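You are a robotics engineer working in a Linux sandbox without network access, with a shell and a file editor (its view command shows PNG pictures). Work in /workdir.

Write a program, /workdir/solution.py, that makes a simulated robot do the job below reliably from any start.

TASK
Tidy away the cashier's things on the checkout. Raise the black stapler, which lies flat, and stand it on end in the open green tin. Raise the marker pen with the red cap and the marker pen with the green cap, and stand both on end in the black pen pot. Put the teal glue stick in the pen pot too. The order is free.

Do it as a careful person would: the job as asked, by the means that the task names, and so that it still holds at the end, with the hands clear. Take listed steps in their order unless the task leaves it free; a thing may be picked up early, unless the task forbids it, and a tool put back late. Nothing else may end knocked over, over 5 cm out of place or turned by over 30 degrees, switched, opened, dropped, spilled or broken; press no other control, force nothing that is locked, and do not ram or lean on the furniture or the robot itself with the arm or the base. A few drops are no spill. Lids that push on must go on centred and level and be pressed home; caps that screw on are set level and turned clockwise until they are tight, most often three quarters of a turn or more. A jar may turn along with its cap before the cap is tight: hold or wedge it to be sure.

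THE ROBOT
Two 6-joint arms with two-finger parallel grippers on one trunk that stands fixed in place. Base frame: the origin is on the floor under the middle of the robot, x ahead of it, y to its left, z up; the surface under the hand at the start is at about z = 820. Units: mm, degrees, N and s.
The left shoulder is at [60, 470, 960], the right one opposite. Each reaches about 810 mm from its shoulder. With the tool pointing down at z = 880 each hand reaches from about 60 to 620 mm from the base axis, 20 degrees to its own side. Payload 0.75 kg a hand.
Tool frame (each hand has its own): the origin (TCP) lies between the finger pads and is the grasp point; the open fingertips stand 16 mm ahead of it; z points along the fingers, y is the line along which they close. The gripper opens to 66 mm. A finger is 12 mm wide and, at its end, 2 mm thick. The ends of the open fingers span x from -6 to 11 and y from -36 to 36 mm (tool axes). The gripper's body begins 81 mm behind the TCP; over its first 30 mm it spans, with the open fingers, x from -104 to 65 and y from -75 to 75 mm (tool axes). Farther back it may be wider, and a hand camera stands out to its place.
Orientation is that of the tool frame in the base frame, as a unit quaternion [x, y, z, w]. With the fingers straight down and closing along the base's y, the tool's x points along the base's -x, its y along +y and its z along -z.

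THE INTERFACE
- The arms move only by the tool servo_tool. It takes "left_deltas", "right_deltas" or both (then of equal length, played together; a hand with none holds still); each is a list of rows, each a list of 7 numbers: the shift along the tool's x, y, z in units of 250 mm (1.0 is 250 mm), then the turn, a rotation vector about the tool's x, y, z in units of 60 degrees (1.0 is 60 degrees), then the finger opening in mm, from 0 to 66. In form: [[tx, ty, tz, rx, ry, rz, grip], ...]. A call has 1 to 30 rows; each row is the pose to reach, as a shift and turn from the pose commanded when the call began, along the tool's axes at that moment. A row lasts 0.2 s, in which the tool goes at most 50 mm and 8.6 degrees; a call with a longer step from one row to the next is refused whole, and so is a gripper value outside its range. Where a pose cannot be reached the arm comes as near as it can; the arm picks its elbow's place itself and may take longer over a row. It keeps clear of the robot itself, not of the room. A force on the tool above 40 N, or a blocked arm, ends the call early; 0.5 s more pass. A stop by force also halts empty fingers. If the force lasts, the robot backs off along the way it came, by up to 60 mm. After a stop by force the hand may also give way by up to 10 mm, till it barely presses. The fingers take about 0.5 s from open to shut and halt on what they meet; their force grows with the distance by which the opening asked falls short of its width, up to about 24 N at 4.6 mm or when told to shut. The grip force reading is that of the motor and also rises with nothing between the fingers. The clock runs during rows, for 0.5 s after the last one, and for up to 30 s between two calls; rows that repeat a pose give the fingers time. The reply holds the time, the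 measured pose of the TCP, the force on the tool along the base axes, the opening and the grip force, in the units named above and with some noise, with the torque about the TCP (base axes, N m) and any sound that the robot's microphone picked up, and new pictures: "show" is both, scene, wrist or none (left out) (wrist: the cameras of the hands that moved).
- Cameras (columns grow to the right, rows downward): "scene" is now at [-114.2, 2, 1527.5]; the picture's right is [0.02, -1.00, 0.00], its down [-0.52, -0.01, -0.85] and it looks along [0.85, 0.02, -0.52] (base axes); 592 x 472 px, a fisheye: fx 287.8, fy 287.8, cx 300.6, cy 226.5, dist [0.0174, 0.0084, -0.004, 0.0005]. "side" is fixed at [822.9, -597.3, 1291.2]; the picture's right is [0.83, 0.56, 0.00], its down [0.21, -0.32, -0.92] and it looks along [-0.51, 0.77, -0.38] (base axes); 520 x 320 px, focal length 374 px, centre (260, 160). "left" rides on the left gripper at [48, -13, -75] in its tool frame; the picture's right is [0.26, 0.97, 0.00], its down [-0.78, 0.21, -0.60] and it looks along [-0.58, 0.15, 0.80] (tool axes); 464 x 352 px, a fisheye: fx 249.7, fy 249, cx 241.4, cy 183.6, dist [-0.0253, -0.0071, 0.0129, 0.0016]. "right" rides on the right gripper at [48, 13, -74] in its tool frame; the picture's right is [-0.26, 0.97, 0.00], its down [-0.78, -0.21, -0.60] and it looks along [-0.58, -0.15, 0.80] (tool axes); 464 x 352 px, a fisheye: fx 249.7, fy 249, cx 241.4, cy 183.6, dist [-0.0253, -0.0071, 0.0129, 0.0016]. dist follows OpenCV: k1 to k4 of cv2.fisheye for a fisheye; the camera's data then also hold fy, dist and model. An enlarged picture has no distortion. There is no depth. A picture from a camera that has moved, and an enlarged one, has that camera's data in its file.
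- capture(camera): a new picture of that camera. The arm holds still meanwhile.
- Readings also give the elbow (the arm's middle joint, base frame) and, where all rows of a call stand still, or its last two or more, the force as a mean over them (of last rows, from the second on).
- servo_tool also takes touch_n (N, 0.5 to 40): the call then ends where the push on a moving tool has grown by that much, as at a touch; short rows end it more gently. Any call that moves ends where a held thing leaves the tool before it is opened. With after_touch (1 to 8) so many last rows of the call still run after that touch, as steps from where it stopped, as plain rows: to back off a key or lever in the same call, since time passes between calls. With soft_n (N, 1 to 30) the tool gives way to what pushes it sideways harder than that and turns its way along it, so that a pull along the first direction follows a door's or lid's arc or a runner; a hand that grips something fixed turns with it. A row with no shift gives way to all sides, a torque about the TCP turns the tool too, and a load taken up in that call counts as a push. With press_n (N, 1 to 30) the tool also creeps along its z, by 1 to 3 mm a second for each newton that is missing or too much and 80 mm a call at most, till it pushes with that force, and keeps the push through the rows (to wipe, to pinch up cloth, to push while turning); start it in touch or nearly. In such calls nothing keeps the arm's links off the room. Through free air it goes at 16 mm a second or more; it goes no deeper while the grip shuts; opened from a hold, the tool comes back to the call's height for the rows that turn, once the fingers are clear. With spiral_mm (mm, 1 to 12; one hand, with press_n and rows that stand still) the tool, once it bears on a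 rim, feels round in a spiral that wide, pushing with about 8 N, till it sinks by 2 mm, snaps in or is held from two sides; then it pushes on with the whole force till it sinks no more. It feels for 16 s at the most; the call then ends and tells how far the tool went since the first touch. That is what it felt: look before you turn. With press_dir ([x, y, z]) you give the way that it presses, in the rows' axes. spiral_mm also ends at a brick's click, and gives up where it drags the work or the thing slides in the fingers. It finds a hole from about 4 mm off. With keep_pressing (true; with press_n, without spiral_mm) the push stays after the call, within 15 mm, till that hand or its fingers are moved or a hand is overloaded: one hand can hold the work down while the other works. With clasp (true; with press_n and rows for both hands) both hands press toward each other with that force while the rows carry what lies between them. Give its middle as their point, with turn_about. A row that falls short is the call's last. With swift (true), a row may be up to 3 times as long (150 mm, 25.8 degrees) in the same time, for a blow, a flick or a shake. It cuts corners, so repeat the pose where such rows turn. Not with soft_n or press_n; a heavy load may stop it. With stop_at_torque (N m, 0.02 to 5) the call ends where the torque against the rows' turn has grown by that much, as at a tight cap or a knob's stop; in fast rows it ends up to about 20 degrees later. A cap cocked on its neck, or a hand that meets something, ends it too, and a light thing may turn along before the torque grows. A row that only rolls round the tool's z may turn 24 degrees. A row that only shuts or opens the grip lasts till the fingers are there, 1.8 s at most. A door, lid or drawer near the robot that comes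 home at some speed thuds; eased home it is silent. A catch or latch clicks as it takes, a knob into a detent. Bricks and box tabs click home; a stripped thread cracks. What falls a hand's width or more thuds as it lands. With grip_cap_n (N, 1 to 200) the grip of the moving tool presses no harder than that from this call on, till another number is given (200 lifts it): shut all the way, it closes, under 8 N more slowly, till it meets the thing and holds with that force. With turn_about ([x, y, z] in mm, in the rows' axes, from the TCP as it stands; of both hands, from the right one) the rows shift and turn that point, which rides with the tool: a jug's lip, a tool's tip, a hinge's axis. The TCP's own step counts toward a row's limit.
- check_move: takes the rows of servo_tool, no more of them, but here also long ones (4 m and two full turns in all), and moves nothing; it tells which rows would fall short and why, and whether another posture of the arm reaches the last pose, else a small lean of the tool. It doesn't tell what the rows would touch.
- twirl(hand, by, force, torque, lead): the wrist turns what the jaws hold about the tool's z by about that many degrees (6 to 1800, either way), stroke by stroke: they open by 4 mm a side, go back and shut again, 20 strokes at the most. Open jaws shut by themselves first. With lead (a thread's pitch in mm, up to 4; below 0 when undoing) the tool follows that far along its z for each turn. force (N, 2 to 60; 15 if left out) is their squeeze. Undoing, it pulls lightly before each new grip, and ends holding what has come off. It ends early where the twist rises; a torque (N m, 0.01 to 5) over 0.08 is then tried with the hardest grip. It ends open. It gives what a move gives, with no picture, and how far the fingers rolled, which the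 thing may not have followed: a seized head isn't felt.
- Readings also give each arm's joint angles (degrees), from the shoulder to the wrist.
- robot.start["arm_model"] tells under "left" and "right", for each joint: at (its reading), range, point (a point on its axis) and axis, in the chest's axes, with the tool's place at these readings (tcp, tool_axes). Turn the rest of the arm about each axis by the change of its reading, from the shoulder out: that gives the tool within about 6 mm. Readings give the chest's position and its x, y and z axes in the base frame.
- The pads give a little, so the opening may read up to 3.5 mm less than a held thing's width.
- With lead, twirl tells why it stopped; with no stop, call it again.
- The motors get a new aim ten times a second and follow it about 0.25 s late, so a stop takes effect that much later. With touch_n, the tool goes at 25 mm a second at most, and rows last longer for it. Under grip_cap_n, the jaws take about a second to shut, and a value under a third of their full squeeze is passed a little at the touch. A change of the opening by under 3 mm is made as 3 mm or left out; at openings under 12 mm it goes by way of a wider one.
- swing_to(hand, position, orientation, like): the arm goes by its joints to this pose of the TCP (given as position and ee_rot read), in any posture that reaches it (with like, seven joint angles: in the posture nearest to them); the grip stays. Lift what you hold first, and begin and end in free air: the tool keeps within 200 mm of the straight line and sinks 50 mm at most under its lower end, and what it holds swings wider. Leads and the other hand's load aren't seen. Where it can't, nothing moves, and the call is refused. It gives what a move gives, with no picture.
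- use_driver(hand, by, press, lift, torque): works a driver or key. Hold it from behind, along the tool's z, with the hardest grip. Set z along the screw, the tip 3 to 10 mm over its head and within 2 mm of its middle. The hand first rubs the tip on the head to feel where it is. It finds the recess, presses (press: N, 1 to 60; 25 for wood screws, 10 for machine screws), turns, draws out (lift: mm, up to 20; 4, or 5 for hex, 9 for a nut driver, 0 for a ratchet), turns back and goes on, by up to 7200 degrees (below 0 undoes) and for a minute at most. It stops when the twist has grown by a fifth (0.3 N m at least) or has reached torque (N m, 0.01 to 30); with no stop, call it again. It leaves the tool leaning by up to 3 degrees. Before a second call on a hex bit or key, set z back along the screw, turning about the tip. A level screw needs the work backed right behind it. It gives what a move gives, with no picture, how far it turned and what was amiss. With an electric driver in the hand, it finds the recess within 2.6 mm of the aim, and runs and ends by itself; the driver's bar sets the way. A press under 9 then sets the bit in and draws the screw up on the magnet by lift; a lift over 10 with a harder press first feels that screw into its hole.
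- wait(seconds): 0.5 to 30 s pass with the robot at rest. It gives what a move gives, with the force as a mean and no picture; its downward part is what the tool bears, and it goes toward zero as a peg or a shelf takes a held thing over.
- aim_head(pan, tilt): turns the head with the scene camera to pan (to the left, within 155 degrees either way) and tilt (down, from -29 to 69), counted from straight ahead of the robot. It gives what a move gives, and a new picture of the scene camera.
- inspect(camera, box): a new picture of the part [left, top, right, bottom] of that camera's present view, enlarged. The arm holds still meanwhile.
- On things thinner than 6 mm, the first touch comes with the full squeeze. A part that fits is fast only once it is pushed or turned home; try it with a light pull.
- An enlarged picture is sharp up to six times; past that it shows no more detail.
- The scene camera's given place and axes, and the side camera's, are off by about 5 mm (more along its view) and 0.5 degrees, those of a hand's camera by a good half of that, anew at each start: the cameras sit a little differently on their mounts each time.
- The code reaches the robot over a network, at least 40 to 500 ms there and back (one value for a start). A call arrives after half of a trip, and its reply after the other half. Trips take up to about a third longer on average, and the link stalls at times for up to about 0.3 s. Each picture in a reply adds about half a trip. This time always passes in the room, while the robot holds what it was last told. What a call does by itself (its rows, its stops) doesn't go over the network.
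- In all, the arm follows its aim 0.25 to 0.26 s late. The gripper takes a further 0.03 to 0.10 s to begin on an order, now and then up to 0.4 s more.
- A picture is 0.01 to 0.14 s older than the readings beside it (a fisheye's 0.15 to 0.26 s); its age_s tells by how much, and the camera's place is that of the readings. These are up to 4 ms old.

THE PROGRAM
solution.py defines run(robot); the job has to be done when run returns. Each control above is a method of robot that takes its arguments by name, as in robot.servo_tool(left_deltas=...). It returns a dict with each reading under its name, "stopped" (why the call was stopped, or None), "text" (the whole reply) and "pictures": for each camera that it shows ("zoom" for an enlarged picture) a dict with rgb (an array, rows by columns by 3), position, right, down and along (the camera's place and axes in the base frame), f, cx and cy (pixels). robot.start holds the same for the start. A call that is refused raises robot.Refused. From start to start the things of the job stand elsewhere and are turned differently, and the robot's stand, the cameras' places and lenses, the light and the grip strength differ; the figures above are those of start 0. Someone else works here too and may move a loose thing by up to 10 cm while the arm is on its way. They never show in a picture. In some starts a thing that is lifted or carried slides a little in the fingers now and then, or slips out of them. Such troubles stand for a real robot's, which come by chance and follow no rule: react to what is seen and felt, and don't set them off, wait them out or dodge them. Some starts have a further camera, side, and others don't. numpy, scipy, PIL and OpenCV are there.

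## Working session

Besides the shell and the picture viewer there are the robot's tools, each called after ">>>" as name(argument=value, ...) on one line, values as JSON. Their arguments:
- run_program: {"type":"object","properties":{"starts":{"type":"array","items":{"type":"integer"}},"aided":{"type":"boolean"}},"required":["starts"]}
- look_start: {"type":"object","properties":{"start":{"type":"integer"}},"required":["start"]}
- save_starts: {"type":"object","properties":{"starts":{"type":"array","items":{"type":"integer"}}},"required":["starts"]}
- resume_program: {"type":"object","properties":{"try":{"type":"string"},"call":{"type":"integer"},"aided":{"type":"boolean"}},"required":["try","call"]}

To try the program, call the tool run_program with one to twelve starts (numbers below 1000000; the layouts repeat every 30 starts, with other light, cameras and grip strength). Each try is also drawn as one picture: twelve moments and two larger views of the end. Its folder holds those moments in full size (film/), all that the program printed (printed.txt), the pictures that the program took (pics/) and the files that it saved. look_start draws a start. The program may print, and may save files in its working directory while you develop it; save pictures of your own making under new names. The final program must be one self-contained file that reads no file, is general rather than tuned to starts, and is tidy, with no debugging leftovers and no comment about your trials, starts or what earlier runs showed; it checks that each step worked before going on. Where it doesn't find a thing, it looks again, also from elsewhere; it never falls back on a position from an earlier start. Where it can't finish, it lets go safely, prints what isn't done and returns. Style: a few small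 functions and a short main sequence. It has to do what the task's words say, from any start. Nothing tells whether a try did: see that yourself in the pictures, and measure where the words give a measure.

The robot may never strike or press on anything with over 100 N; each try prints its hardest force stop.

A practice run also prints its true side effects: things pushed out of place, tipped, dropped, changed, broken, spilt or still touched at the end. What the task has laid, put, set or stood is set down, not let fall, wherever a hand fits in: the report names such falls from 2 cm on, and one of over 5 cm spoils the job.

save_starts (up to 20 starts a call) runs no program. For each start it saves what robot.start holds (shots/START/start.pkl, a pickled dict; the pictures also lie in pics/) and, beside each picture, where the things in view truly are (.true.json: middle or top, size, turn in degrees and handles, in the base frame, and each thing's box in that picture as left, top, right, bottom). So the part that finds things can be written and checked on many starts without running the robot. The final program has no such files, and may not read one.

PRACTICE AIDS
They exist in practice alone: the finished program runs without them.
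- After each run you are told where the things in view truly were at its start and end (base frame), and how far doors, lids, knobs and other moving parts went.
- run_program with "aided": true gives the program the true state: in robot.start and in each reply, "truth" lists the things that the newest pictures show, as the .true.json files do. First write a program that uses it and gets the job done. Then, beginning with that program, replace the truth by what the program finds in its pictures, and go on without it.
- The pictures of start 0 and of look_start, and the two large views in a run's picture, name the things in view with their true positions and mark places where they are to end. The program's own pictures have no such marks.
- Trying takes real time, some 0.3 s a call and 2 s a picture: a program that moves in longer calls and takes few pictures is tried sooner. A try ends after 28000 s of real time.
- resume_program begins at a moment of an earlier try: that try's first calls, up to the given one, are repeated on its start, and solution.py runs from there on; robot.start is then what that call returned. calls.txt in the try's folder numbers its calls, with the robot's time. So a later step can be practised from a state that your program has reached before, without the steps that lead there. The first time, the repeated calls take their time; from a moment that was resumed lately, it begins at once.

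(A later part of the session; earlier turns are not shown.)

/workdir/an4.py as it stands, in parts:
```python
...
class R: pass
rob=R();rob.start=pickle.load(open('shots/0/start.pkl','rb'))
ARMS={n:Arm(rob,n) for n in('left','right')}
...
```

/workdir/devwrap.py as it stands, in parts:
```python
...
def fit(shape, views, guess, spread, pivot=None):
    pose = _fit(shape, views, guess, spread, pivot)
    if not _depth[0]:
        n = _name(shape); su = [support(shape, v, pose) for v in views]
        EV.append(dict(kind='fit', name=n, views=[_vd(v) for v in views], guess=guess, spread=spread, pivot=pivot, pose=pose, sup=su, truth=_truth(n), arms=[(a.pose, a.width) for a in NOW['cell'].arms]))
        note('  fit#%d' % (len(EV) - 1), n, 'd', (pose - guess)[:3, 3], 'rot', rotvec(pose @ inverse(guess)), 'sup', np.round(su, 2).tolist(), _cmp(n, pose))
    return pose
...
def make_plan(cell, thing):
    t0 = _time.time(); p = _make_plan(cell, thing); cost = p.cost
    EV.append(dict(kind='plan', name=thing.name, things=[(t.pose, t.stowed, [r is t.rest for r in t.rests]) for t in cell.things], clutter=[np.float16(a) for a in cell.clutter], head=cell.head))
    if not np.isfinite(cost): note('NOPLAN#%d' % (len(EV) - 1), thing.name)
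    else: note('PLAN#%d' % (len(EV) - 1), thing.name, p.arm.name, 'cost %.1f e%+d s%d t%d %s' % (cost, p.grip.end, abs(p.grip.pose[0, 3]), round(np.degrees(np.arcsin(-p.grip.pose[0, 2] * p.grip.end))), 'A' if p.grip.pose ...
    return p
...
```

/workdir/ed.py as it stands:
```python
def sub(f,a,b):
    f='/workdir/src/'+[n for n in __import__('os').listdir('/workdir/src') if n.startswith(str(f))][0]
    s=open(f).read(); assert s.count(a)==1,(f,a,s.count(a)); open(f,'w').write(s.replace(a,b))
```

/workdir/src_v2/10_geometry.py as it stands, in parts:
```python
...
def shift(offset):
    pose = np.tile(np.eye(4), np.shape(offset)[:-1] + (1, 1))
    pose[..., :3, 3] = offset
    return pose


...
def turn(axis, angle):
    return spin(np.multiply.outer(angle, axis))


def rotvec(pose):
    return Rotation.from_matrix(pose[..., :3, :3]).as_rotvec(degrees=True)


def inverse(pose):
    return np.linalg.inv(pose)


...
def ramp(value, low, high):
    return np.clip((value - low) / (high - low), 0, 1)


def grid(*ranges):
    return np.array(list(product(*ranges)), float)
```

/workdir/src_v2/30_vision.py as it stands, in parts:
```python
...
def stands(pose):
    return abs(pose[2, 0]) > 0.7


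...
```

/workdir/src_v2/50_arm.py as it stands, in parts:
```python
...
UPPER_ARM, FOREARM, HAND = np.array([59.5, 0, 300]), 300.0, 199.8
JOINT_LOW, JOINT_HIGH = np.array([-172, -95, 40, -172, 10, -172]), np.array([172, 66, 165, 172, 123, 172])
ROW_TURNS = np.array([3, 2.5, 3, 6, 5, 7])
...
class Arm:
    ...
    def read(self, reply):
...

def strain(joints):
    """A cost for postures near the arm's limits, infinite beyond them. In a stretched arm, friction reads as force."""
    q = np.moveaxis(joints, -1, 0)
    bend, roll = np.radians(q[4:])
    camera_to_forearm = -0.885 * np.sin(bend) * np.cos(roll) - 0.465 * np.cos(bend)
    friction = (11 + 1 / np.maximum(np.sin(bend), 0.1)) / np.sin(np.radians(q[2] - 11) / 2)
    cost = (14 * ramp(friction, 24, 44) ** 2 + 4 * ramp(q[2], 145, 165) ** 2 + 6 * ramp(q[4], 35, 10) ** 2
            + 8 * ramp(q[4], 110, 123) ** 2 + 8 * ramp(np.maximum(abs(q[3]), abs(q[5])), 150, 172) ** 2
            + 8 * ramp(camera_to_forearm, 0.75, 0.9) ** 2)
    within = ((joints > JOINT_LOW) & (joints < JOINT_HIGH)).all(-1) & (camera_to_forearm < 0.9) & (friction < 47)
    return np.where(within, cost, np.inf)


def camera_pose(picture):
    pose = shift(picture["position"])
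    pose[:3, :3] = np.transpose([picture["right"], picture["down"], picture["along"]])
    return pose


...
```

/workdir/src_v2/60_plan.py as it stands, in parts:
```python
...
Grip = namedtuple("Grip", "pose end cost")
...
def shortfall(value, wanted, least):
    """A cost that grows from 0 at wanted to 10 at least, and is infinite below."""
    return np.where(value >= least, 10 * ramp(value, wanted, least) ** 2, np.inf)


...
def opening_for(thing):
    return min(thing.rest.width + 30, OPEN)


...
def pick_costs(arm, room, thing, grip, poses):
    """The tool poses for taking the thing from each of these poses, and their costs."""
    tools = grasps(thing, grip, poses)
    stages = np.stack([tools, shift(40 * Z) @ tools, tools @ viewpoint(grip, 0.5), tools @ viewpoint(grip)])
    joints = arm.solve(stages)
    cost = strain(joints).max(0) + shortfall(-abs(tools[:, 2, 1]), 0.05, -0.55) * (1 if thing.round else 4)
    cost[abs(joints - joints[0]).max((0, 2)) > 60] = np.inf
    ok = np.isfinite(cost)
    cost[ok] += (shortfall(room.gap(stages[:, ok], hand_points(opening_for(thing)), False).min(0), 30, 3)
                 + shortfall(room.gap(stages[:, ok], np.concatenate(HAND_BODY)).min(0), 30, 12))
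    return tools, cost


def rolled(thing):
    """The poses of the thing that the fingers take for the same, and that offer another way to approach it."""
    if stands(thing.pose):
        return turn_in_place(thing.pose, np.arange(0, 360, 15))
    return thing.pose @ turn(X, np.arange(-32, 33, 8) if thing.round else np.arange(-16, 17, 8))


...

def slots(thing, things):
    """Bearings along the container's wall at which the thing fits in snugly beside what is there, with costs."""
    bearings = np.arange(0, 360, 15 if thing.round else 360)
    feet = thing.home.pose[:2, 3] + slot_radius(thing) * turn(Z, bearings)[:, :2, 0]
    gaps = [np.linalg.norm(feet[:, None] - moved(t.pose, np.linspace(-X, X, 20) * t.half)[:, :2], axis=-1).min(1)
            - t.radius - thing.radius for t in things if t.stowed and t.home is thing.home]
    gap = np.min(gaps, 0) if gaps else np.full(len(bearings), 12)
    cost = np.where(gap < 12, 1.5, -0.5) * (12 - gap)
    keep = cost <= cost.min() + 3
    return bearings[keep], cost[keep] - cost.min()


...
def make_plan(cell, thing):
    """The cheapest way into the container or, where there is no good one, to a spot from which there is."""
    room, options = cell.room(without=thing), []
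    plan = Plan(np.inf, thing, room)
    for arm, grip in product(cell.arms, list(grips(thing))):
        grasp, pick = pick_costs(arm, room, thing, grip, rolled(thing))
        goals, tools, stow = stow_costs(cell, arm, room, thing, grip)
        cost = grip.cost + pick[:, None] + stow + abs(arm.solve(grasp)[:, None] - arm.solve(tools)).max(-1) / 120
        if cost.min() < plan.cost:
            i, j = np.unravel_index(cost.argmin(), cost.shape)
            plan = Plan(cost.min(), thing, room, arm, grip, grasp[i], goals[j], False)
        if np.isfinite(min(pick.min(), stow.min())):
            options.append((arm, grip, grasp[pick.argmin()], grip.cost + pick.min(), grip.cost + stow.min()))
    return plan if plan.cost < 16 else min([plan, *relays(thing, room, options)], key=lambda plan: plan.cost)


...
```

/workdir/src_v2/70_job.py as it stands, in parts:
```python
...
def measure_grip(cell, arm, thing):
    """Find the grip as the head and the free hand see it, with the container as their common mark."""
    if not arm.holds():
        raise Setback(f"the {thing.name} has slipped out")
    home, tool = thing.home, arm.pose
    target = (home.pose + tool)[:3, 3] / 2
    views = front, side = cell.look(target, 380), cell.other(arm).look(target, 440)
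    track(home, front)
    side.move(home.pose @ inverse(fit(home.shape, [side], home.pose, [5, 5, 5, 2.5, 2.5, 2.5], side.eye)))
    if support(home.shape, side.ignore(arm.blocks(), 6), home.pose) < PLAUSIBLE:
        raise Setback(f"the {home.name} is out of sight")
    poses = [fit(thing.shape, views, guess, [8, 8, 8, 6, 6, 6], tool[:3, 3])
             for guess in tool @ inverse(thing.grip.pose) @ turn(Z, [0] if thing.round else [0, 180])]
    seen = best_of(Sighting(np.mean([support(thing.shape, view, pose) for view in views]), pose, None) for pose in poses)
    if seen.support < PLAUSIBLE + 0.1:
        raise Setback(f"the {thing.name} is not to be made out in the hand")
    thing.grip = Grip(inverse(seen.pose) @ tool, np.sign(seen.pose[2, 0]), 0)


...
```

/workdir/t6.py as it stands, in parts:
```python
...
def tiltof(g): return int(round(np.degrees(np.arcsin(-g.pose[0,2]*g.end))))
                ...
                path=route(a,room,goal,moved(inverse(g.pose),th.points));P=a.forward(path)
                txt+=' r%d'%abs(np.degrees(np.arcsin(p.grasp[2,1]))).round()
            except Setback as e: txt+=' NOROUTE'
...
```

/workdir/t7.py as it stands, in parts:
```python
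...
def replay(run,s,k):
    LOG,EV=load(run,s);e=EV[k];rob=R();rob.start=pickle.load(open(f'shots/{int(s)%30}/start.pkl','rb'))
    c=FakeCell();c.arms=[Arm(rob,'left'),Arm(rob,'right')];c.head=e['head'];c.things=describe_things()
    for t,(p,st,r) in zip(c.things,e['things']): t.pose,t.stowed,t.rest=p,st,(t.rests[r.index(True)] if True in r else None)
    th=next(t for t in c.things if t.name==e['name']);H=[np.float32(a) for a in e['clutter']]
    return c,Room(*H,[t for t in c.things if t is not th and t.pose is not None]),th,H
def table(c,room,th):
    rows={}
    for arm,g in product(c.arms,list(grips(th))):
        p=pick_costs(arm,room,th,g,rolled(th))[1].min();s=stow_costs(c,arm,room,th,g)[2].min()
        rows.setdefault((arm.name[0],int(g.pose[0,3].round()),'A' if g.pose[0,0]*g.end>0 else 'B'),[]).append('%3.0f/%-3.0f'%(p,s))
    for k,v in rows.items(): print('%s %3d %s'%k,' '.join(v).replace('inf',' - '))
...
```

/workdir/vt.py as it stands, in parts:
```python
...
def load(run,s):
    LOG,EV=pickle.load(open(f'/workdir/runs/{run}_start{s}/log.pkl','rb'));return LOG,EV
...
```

```bash
cd /workdir; python3 - <<'E'
from ed import sub
s=open('src/60_plan.py').read();a=s.index('def rolled');b=s.index('def slots')
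s=s[:a]+'''def approaches(thing, grip):
    """Poses into which the closing fingers can turn the thing, each offering another way to it, and their costs."""
    if stands(thing.pose):
        return thing.pose @ turn(X, np.arange(0, 360, 15)), 0
    angles = grid(range(-30, 31, 15), range(-32, 33, 8))
    swivel, roll = angles.T if thing.round else angles.T / 2
    pinch = shift((thing.pose @ grip.pose)[:3, 3])
    return pinch @ turn(Z, swivel) @ inverse(pinch) @ thing.pose @ turn(X, roll), angles ** 2 @ [0.014, 0.01]


'''+s[b:]
open('src/60_plan.py','w').write(s)
sub(60,' + shortfall(-abs(tools[:, 2, 1]), 0.05, -0.55) * (1 if thing.round else 4)','')
sub(60,'''        grasp, pick = pick_costs(arm, room, thing, grip, rolled(thing))
''','''        poses, awkwardness = approaches(thing, grip)
        grasp, pick = pick_costs(arm, room, thing, grip, poses)
        pick += awkwardness
''')
sub(60,'thing.rest.width + 30','thing.rest.width + 34')
sub(60,'.min(0), 30, 12))','.min(0), 30, 8))')
s=open('src/50_arm.py').read();a=s.index('def strain');b=s.index('def camera_pose')
s=s[:a]+'''def strain(joints):
    """A cost for postures near the arm's limits, infinite beyond them. In a stretched arm, friction reads as force."""
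    q = np.moveaxis(joints, -1, 0)
    bend, roll = np.radians(q[4:])
    camera_to_forearm = -0.885 * np.sin(bend) * np.cos(roll) - 0.465 * np.cos(bend)
    friction = (11 + 1 / np.maximum(np.sin(bend), 0.1)) / np.sin(np.radians(q[2] - 11) / 2)
    cost = (120 * ramp(friction, 22, 66) ** 2.5 + 4 * ramp(q[2], 145, 165) ** 2 + 16 * ramp(q[4], 35, 5) ** 3
            + 8 * ramp(q[4], 110, 123) ** 2 + 16 * ramp(np.maximum(abs(q[3]), abs(q[5])), 148, 176) ** 2
            + 16 * ramp(camera_to_forearm, 0.75, 0.92) ** 2 + 8 * ramp(q[1], 60, 70) ** 2)
    within = ((joints > JOINT_LOW) & (joints < JOINT_HIGH)).all(-1) & (camera_to_forearm < 0.92)
    return np.where(within, cost, np.inf)


'''+s[b:]
open('src/50_arm.py','w').write(s)
sub(50,'[-172, -95, 40, -172, 10, -172]), np.array([172, 66, 165, 172, 123, 172]','[-172, -95, 32, -176, 5, -176]), np.array([172, 70, 165, 176, 123, 176]')
sub(70,'''    thing.grip = Grip(inverse(seen.pose) @ tool, np.sign(seen.pose[2, 0]), 0)
''','''    end = np.sign(seen.pose[2, 0])
    twist = rotvec(inverse(seen.pose) @ guesses[int(end != thing.grip.end)])[0]
    thing.grip = Grip(inverse(seen.pose @ turn(X, twist)) @ tool, end, 0)
''')
sub(70,'''    poses = [fit(thing.shape, views, guess, [8, 8, 8, 6, 6, 6], tool[:3, 3])
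             for guess in tool @ inverse(thing.grip.pose) @ turn(Z, [0] if thing.round else [0, 180])]
''','''    guesses = tool @ inverse(thing.grip.pose) @ turn(Z, [0] if thing.round else [0, 180])
    poses = [fit(thing.shape, views, guess, [8, 8, 8, 6, 6, 6], tool[:3, 3]) for guess in guesses]
''')
s=open('t7.py').read().replace("p=pick_costs(arm,room,th,g,rolled(th))[1].min()","P,k=approaches(th,g);p=(pick_costs(arm,room,th,g,P)[1]+k).min()");open('t7.py','w').write(s)
s=open('t6.py').read().replace("txt+=' r%d'%abs(np.degrees(np.arcsin(p.grasp[2,1]))).round()","txt+=' r%d y%d'%(abs(np.degrees(np.arcsin(p.grasp[2,1]))).round(),abs(np.degrees(np.arcsin(p.grasp[:3,1]@th.pose[:3,0]))).round())");open('t6.py','w').write(s)
s=open('devwrap.py').read().replace("'RELAY %s' % p.goal[:3, 3]","'r%.0f y%.0f' % (abs(np.degrees(np.arcsin(p.grasp[2, 1]))), abs(np.degrees(np.arcsin(p.grasp[:3, 1] @ thing.pose[:3, 0])))), 'RELAY %s' % p.goal[:3, 3]");open('devwrap.py','w').write(s)
import pickle
m=pickle.load(open('shots/0/start.pkl','rb'))['arm_model']['right'];print([j['range'] for j in (m['joints'] if 'joints' in m else [])] or m.keys())
E
./build.sh devwrap.py; cat > pl.sh <<'E'
#!/bin/bash
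(python3 t6.py $(seq 0 14) > /tmp/a1.txt 2>&1 & python3 t6.py $(seq 15 29) > /tmp/a2.txt 2>&1; wait); cat /tmp/a1.txt /tmp/a2.txt | sed 's/ s36//; s/ s47//g; s/ d-1//g; s/ r0//g; s/ y0//g' | sed -E 's/[a-z]{3} [lr] +-?[0-6]\.[0-9] e[+-]1( s[0-9]+)? t-?[0-9]+ [AB]( d8)?( r[48])? ?\|?//g; s/ +/ /g'
E
chmod +x pl.sh; ./pl.sh; python3 - <<'E'
from t7 import *
c,room,th,H=replay('017',8,69);c.clutter=H;p=make_plan(c,th);print(p.cost,p.relay,p.grip and (p.grip.pose[0,3],tiltof(p.grip),p.grasp[2,1],p.grasp[:3,1]@th.pose[:3,0]))
E
```

```text
dict_keys(['at', 'range', 'point', 'axis', 'slides', 'tcp', 'tool_axes'])
 0 glu r 7.0 e+1 t56 B d8 | 9s
 1 sta r 15.9 e+1 s20 t28 A r4 | 11s
 2 sta r 10.8 e+1 s29 t14 A r8 | r16 | gre l 11.9 e-1 t0 B d8 10s
 3 r24 | 10s
 4 glu r 12.7 e+1 t42 A d8 | 11s
 5 sta l 12.2 e-1 s38 t7 B | red r 8.2 e+1 t7 B r24 | 11s
 6 sta l 7.3 e-1 s20 t14 A | 12s
 7 sta l 17.1 e-1 s29 t21 A r8 | red r 11.5 e-1 t35 A r16 | 13s
 8 red r 32.3 e+1 t21 B r32 y25 | 13s
 9 11s
10 sta r 10.3 e+1 s29 t28 A r4 | 9s
11 11s
12 sta l 13.2 e+1 s38 t0 B | 11s
13 sta r 10.5 e-1 s38 t35 A r4 | 9s
14 gre r 7.4 e-1 t42 A r8 9s
15 r16 | 11s
16 glu r 13.5 e+1 t21 B RELAY | 15s
17 glu r 8.9 e+1 t42 A d8 | r16 | 11s
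18 red r 9.1 e-1 t21 A r8 y15 | 11s
19 sta l 12.1 e+1 s20 t28 A RELAY | 16s
20 sta l 12.1 e+1 s20 t35 B RELAY | 18s
21 11s
22 sta l 36.9 e-1 s29 t-7 B d8 r4 | red r 9.4 e+1 t0 B r24 | 10s
23 glu l 8.9 e+1 t49 A | 10s
24 sta l 7.3 e-1 s20 t14 A r8 | red r 10.4 e-1 t28 A r24 y14 | 11s
25 sta l 17.7 e+1 s20 t42 A RELAY | 17s
26 sta l 11.1 e+1 s20 t28 A RELAY | 16s
27 sta l 16.1 e+1 s38 t-7 B r8 | 16s
28 10s
29 sta l 17.5 e+1 s20 t14 A RELAY | sta r 8.5 e-1 s20 t21 A | 17s
36.85510359907436 False (np.float64(47.0), 14, np.float64(-0.4063290180872858), np.float64(-0.45694782423265756))
```

```bash
cd /workdir && ls && cat build.sh && wc -l src/*.py
```

```text
H.pkl
an1.py
an2.py
an3.py
an4.py
an5.py
b1.py
b2.py
build.sh
core.py
dev.py
devwrap.py
ed.py
exp1.py
exp2.py
exp3.py
gr.py
kin.py
lib0.py
lst.py
mont.py
ov.py
pics
pl.sh
q.py
runs
shots
show.sh
solution.py
src
src_v1
src_v2
st.py
start0
t1.py
t2.py
t3.py
t4.py
t5.py
t6.py
t7.py
tr.py
view
vt.py
#!/bin/bash
# usage: build.sh [extra files]  -> core.py (final program) and solution.py (core + extras)
cd /workdir; cat src/*.py > core.py; cat core.py "$@" > solution.py
   65 src/10_geometry.py
  134 src/20_shapes.py
  165 src/30_vision.py
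   56 src/40_room.py
  175 src/50_arm.py
  190 src/60_plan.py
  301 src/70_job.py
 1086 total
```

```bash
cd /workdir && cat src/70_job.py
```

```text
# ---------------------------------------------------------------- looking round

COUNTER_MIDDLE = np.array([450, 0, TABLE + 30])
COUNTER_SPOTS = grid(range(200, 800, 7), range(-760, 761, 7))


class Cell:
    """The robot and what it knows of the counter."""

    def __init__(self, robot):
        self.robot, self.things, self.clutter = robot, describe_things(), None
        self.arms = [Arm(robot, "left"), Arm(robot, "right")]
        for arm in self.arms:
            persist(arm.swing, arm.rest)
        self.head = camera_pose(robot.aim_head(pan=0, tilt=45)["pictures"]["scene"])

    def other(self, arm):
        return self.arms[arm is self.arms[0]]

    def look(self, target, size):
        view = zoom(self.robot, "scene", self.head, target, size)
        return view.ignore([part for arm in self.arms for part in arm.blocks()], 6)

    def room(self, without=None):
        return Room(*self.clutter, [t for t in self.things if t is not without and t.pose is not None])


def persist(step, *arguments):
    """Try a step up to three times; tell whether it worked."""
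    for _ in range(3):
        try:
            step(*arguments)
            return True
        except Setback as setback:
            print(f"Setback: {setback}.")
    return False


def distance(pose, other):
    return np.linalg.norm((pose - other)[:3, 3])


def sightings(look, thing):
    """Ever wider searches: where the thing was, which is favoured, then all over the counter and in its container."""
    def at(pose):
        return find_near(thing, look(pose[:3, 3], 360), pose[:3, 3])

    def at_home():
        return find_inside(thing, look(thing.home.pose[:3, 3] + 30 * Z, 360))

    if thing.pose is not None:
        seen = at_home() if thing.stowed else at(thing.pose)
        yield seen._replace(support=seen.support + 0.25 * (thing.stowed or distance(seen.pose, thing.pose) < 12))
    wide = look(COUNTER_MIDDLE, 1250)
    for poses in zip(*[likely_poses(thing.shape, rest.pose, wide, COUNTER_SPOTS, 4) for rest in thing.rests[:2]]):
        yield from map(at, poses)
    if thing.home and thing.home.pose is not None and not thing.stowed:
        yield at_home()


def search(look, thing):
    best = Sighting(0, None, None)
    for seen in sightings(look, thing):
        best = best_of([best, seen])
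        if best.support > CERTAIN:
            break
    return best


def locate(cell, thing):
    """Look for the thing from the head and, failing that, from each hand."""
    seen = search(cell.look, thing)
    for arm in cell.arms:
        if seen.support < CONVINCING and persist(arm.swing, arm.lookout(COUNTER_MIDDLE + 100 * X)):
            seen = search(arm.look, thing)
            persist(arm.swing, arm.rest)
    thing.found = seen.support >= CONVINCING
    thing.stowed = thing.found and seen.rest is None
    if thing.found:
        thing.pose, thing.rest = seen.pose, seen.rest


def survey(cell):
    """Find all things of the job, and map what else stands on the counter."""
    for thing in cell.things:
        locate(cell, thing)
    cell.clutter = clutter(zoom(cell.robot, "scene", cell.head, COUNTER_MIDDLE, 1250), cell.things)


# ---------------------------------------------------------------- handling

def displacement(before, after):
    """The shift and, for a thing that lies, the turn on the counter between two of its poses."""
    swivel = 0 if stands(before) else np.degrees(np.angle(complex(*after[:2, 0]) / complex(*before[:2, 0])))
    return shift(after[:3, 3]) @ turn(Z, swivel) @ shift(-before[:3, 3])


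def spot(arm, thing, guess, spread, least):
    """The thing as the hand's camera sees it."""
    view = arm.look(guess[:3, 3], 330)
    pose = fit(thing.shape, [view], guess, spread)
    seen = Sighting(support(thing.shape, view, pose), pose, thing.rest)
    if seen.support < least:
        raise Setback(f"the {thing.name} is not where it was")
    return seen


def approach(plan):
    """Close in on the thing with two looks on the way; how its place drifts between them tells where it will be."""
    arm, thing = plan.arm, plan.thing
    arm.opening = opening_for(thing)
    arm.follow(route(arm, plan.room, plan.grasp @ viewpoint(plan.grip)), 45)
    far, start = spot(arm, thing, thing.pose, [12, 12, 6, 2, 2, 3], PLAUSIBLE + 0.1), arm.pose
    arm.settle(displacement(thing.pose, far.pose) @ plan.grasp @ viewpoint(plan.grip, 0.45), within=5)
    near = spot(arm, thing, far.pose, [3, 3, 2, 1, 1, 1], far.support - 0.3)
    drift, way = (near.pose - far.pose)[:3, 3], unit((arm.pose - start)[:3, 3])
    return shift(0.7 * (drift - way * (drift @ way))) @ displacement(thing.pose, near.pose) @ plan.grasp


def pick(plan):
    """Grip the thing and raise it.

    Beside a round thing that lies, the fingertips feel for the counter. Fingers that stay too wide have caught the
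    stapler's base, and go higher.
    """
    arm, thing, grasp = plan.arm, plan.thing, approach(plan)
    arm.settle(shift(14 * Z) @ grasp @ viewpoint(plan.grip, 0.1), within=5)
    arm.lower(grasp)
    if thing.round and not stands(thing.pose):
        arm.set_jaws(thing.rest.width + 14)
        arm.lower(grasp, beyond=12)
    for _ in range(3):
        arm.set_jaws(0)
        excess = arm.width - thing.rest.width
        if abs(excess) < 5:
            thing.grip = plan.grip
            return arm.slide(shift(40 * Z) @ arm.pose)
        arm.set_jaws(opening_for(thing))
        if excess < 0:
            break
        arm.settle(shift(6 * Z) @ arm.pose)
    raise Setback(f"the fingers missed the {thing.name}")


def carry(plan, tool):
    plan.arm.follow(route(plan.arm, plan.room, tool, moved(inverse(plan.thing.grip.pose), plan.thing.points)), 35)


def set_down(plan, pose):
    """Put the thing on the counter at this pose."""
    arm, thing = plan.arm, plan.thing
    tool = grasps(thing, thing.grip, pose)
    carry(plan, shift(50 * Z) @ tool)
    arm.lower(tool, beyond=24)
    arm.set_jaws(opening_for(thing))
    thing.pose = pose
    arm.slide(arm.pose @ viewpoint(thing.grip, 0.6))


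def put_back(plan):
    """Set the thing down wherever that is easiest."""
    arm, thing = plan.arm, plan.thing
    poses = np.r_[[thing.pose], free_poses(thing, plan.room)]
    tools, costs = pick_costs(arm, plan.room, thing, thing.grip, poses)
    set_down(plan, poses[np.argmin(costs + abs(arm.solve(tools) - arm.joints).max(-1) / 30)])


def track(container, view):
    """Bring the container's place up to date where the picture shows it; tell how far it has moved."""
    seen, before = find_near(container, view, container.pose[:3, 3]), container.pose
    if seen.support > (PLAUSIBLE if distance(seen.pose, before) < 12 else CONVINCING - 0.05):
        container.pose = seen.pose
    return distance(container.pose, before)


def measure_grip(cell, arm, thing):
    """Find the grip as the head and the free hand see it, with the container as their common mark."""
    if not arm.holds():
        raise Setback(f"the {thing.name} has slipped out")
    home, tool = thing.home, arm.pose
    target = (home.pose + tool)[:3, 3] / 2
    views = front, side = cell.look(target, 380), cell.other(arm).look(target, 440)
    track(home, front)
    side.move(home.pose @ inverse(fit(home.shape, [side], home.pose, [5, 5, 5, 2.5, 2.5, 2.5], side.eye)))
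    if support(home.shape, side.ignore(arm.blocks(), 6), home.pose) < PLAUSIBLE:
        raise Setback(f"the {home.name} is out of sight")
    guesses = tool @ inverse(thing.grip.pose) @ turn(Z, [0] if thing.round else [0, 180])
    poses = [fit(thing.shape, views, guess, [8, 8, 8, 6, 6, 6], tool[:3, 3]) for guess in guesses]
    seen = best_of(Sighting(np.mean([support(thing.shape, view, pose) for view in views]), pose, None) for pose in poses)
    if seen.support < PLAUSIBLE + 0.1:
        raise Setback(f"the {thing.name} is not to be made out in the hand")
    end = np.sign(seen.pose[2, 0])
    twist = rotvec(inverse(seen.pose) @ guesses[int(end != thing.grip.end)])[0]
    thing.grip = Grip(inverse(seen.pose @ turn(X, twist)) @ tool, end, 0)


def choose_slot(cell, plan):
    """The best goal in the container that is near at hand and within reach with the grip as measured."""
    arm, thing = plan.arm, plan.thing
    goals, _, costs = stow_costs(cell, arm, plan.room, thing, plan.grip)
    joints = arm.solve(stowed_poses(thing, thing.grip.end, *goals.T) @ thing.grip.pose)
    costs += strain(joints).max(0) + abs(joints[0] - arm.joints).max(-1) / 12
    if np.isinf(costs).all():
        raise Setback(f"the {thing.name} cannot go in as it is held")
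    return goals[np.argmin(costs + 2 * thing.setbacks * RANDOM.random(len(costs)))]


def line_up(cell, plan):
    """Measure and correct until the thing hangs just over the rim; return the tool's poses there and inside."""
    arm, thing, goal = plan.arm, plan.thing, None
    for _ in range(6):
        measure_grip(cell, arm, thing)
        plan = plan._replace(room=cell.room(without=thing))
        goal = choose_slot(cell, plan) if goal is None else goal
        hover, entry, inside = stowed_poses(thing, thing.grip.end, *goal) @ thing.grip.pose
        load = moved(inverse(thing.grip.pose), thing.points)
        off = moved(entry, load) - moved(arm.pose, load)
        aside = np.linalg.norm(off[:, :2], axis=1).max()
        if aside < 6.5 and abs(off[:, 2]).max() < 12:
            return entry, inside
        if aside > 35:
            carry(plan, hover)
            goal = None
        arm.settle(hover if aside > 12 else entry)
    raise Setback(f"the {thing.name} does not line up")


def insert(cell, plan):
    """Lower the thing to the container's floor and let go. Whatever happens, the hand comes up the way it went in."""
    arm, thing, home = plan.arm, plan.thing, plan.thing.home
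    entry, inside = line_up(cell, plan)
    try:
        arm.settle(entry)
        if not arm.settle(shift(-28 * Z) @ entry, within=4, speed=8):
            arm.lower(inside)
        pose = arm.pose @ inverse(thing.grip.pose)
        if moved(pose, thing.points)[:, 2].min() > TABLE + home.floor + 15:
            thing.setbacks += 1
            raise Setback(f"the {thing.name} stops short of the floor")
        if track(home, cell.look(home.pose[:3, 3], 380)) > 30:
            raise Setback(f"the {home.name} has been moved")
        arm.set_jaws(min(1.25 * arm.width + 7, OPEN))
        thing.pose, thing.stowed = pose, True
    finally:
        persist(arm.settle, shift(20 * Z) @ entry if arm.holds() else entry @ shift(-35 * Z), 10)


def stow(cell, plan):
    """Carry the thing over its container and, with the free hand looking on, stand it in there."""
    thing, helper = plan.thing, cell.other(plan.arm)
    carry(plan, stowed_poses(thing, thing.grip.end, *plan.goal)[0] @ thing.grip.pose)
    persist(helper.swing, helper.lookout(thing.home.pose[:3, 3]))
    persist(insert, cell, plan)


def park(arm, room):
    if room.gap(arm.pose, hand_points(arm.width)) < 20:
        persist(arm.slide, shift(20 * Z) @ arm.pose @ shift(-30 * Z))
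    if distance(arm.pose, arm.rest) > 40:
        arm.opening = OPEN
        arm.follow(route(arm, room, arm.rest), 45)
        arm.swing(arm.rest)


def attempt(cell, plan):
    """Carry out a plan. It ends with nothing in the hands and both arms out of the way."""
    try:
        pick(plan)
        if plan.relay:
            set_down(plan, plan.goal)
        else:
            stow(cell, plan)
    except Setback as setback:
        print(f"Setback: {setback}.")
    if plan.arm.holds():
        persist(put_back, plan._replace(room=cell.room(without=plan.thing)))
    for arm in plan.arm, cell.other(plan.arm):
        persist(park, arm, cell.room())


def next_plan(cell):
    """A plan for the biggest thing that is not too hard to move; things that gave trouble wait for the others."""
    plans = [Plan(np.inf, None, None)]
    for thing in sorted(cell.things, key=lambda thing: thing.setbacks // 3):
        if thing.home and thing.found and thing.home.found and not thing.stowed and thing.setbacks < 8:
            plans.append(make_plan(cell, thing))
            if plans[-1].cost < 40:
                break
    return min(plans, key=lambda plan: plan.cost)


def run(robot):
    cell = Cell(robot)
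    survey(cell)
    while np.isfinite((plan := next_plan(cell)).cost):
        attempt(cell, plan)
        plan.thing.setbacks += 1
        survey(cell)
    for thing in cell.things:
        if thing.home and not thing.stowed:
            print(f"Not done: the {thing.name} is not in the {thing.home.name}.")
```

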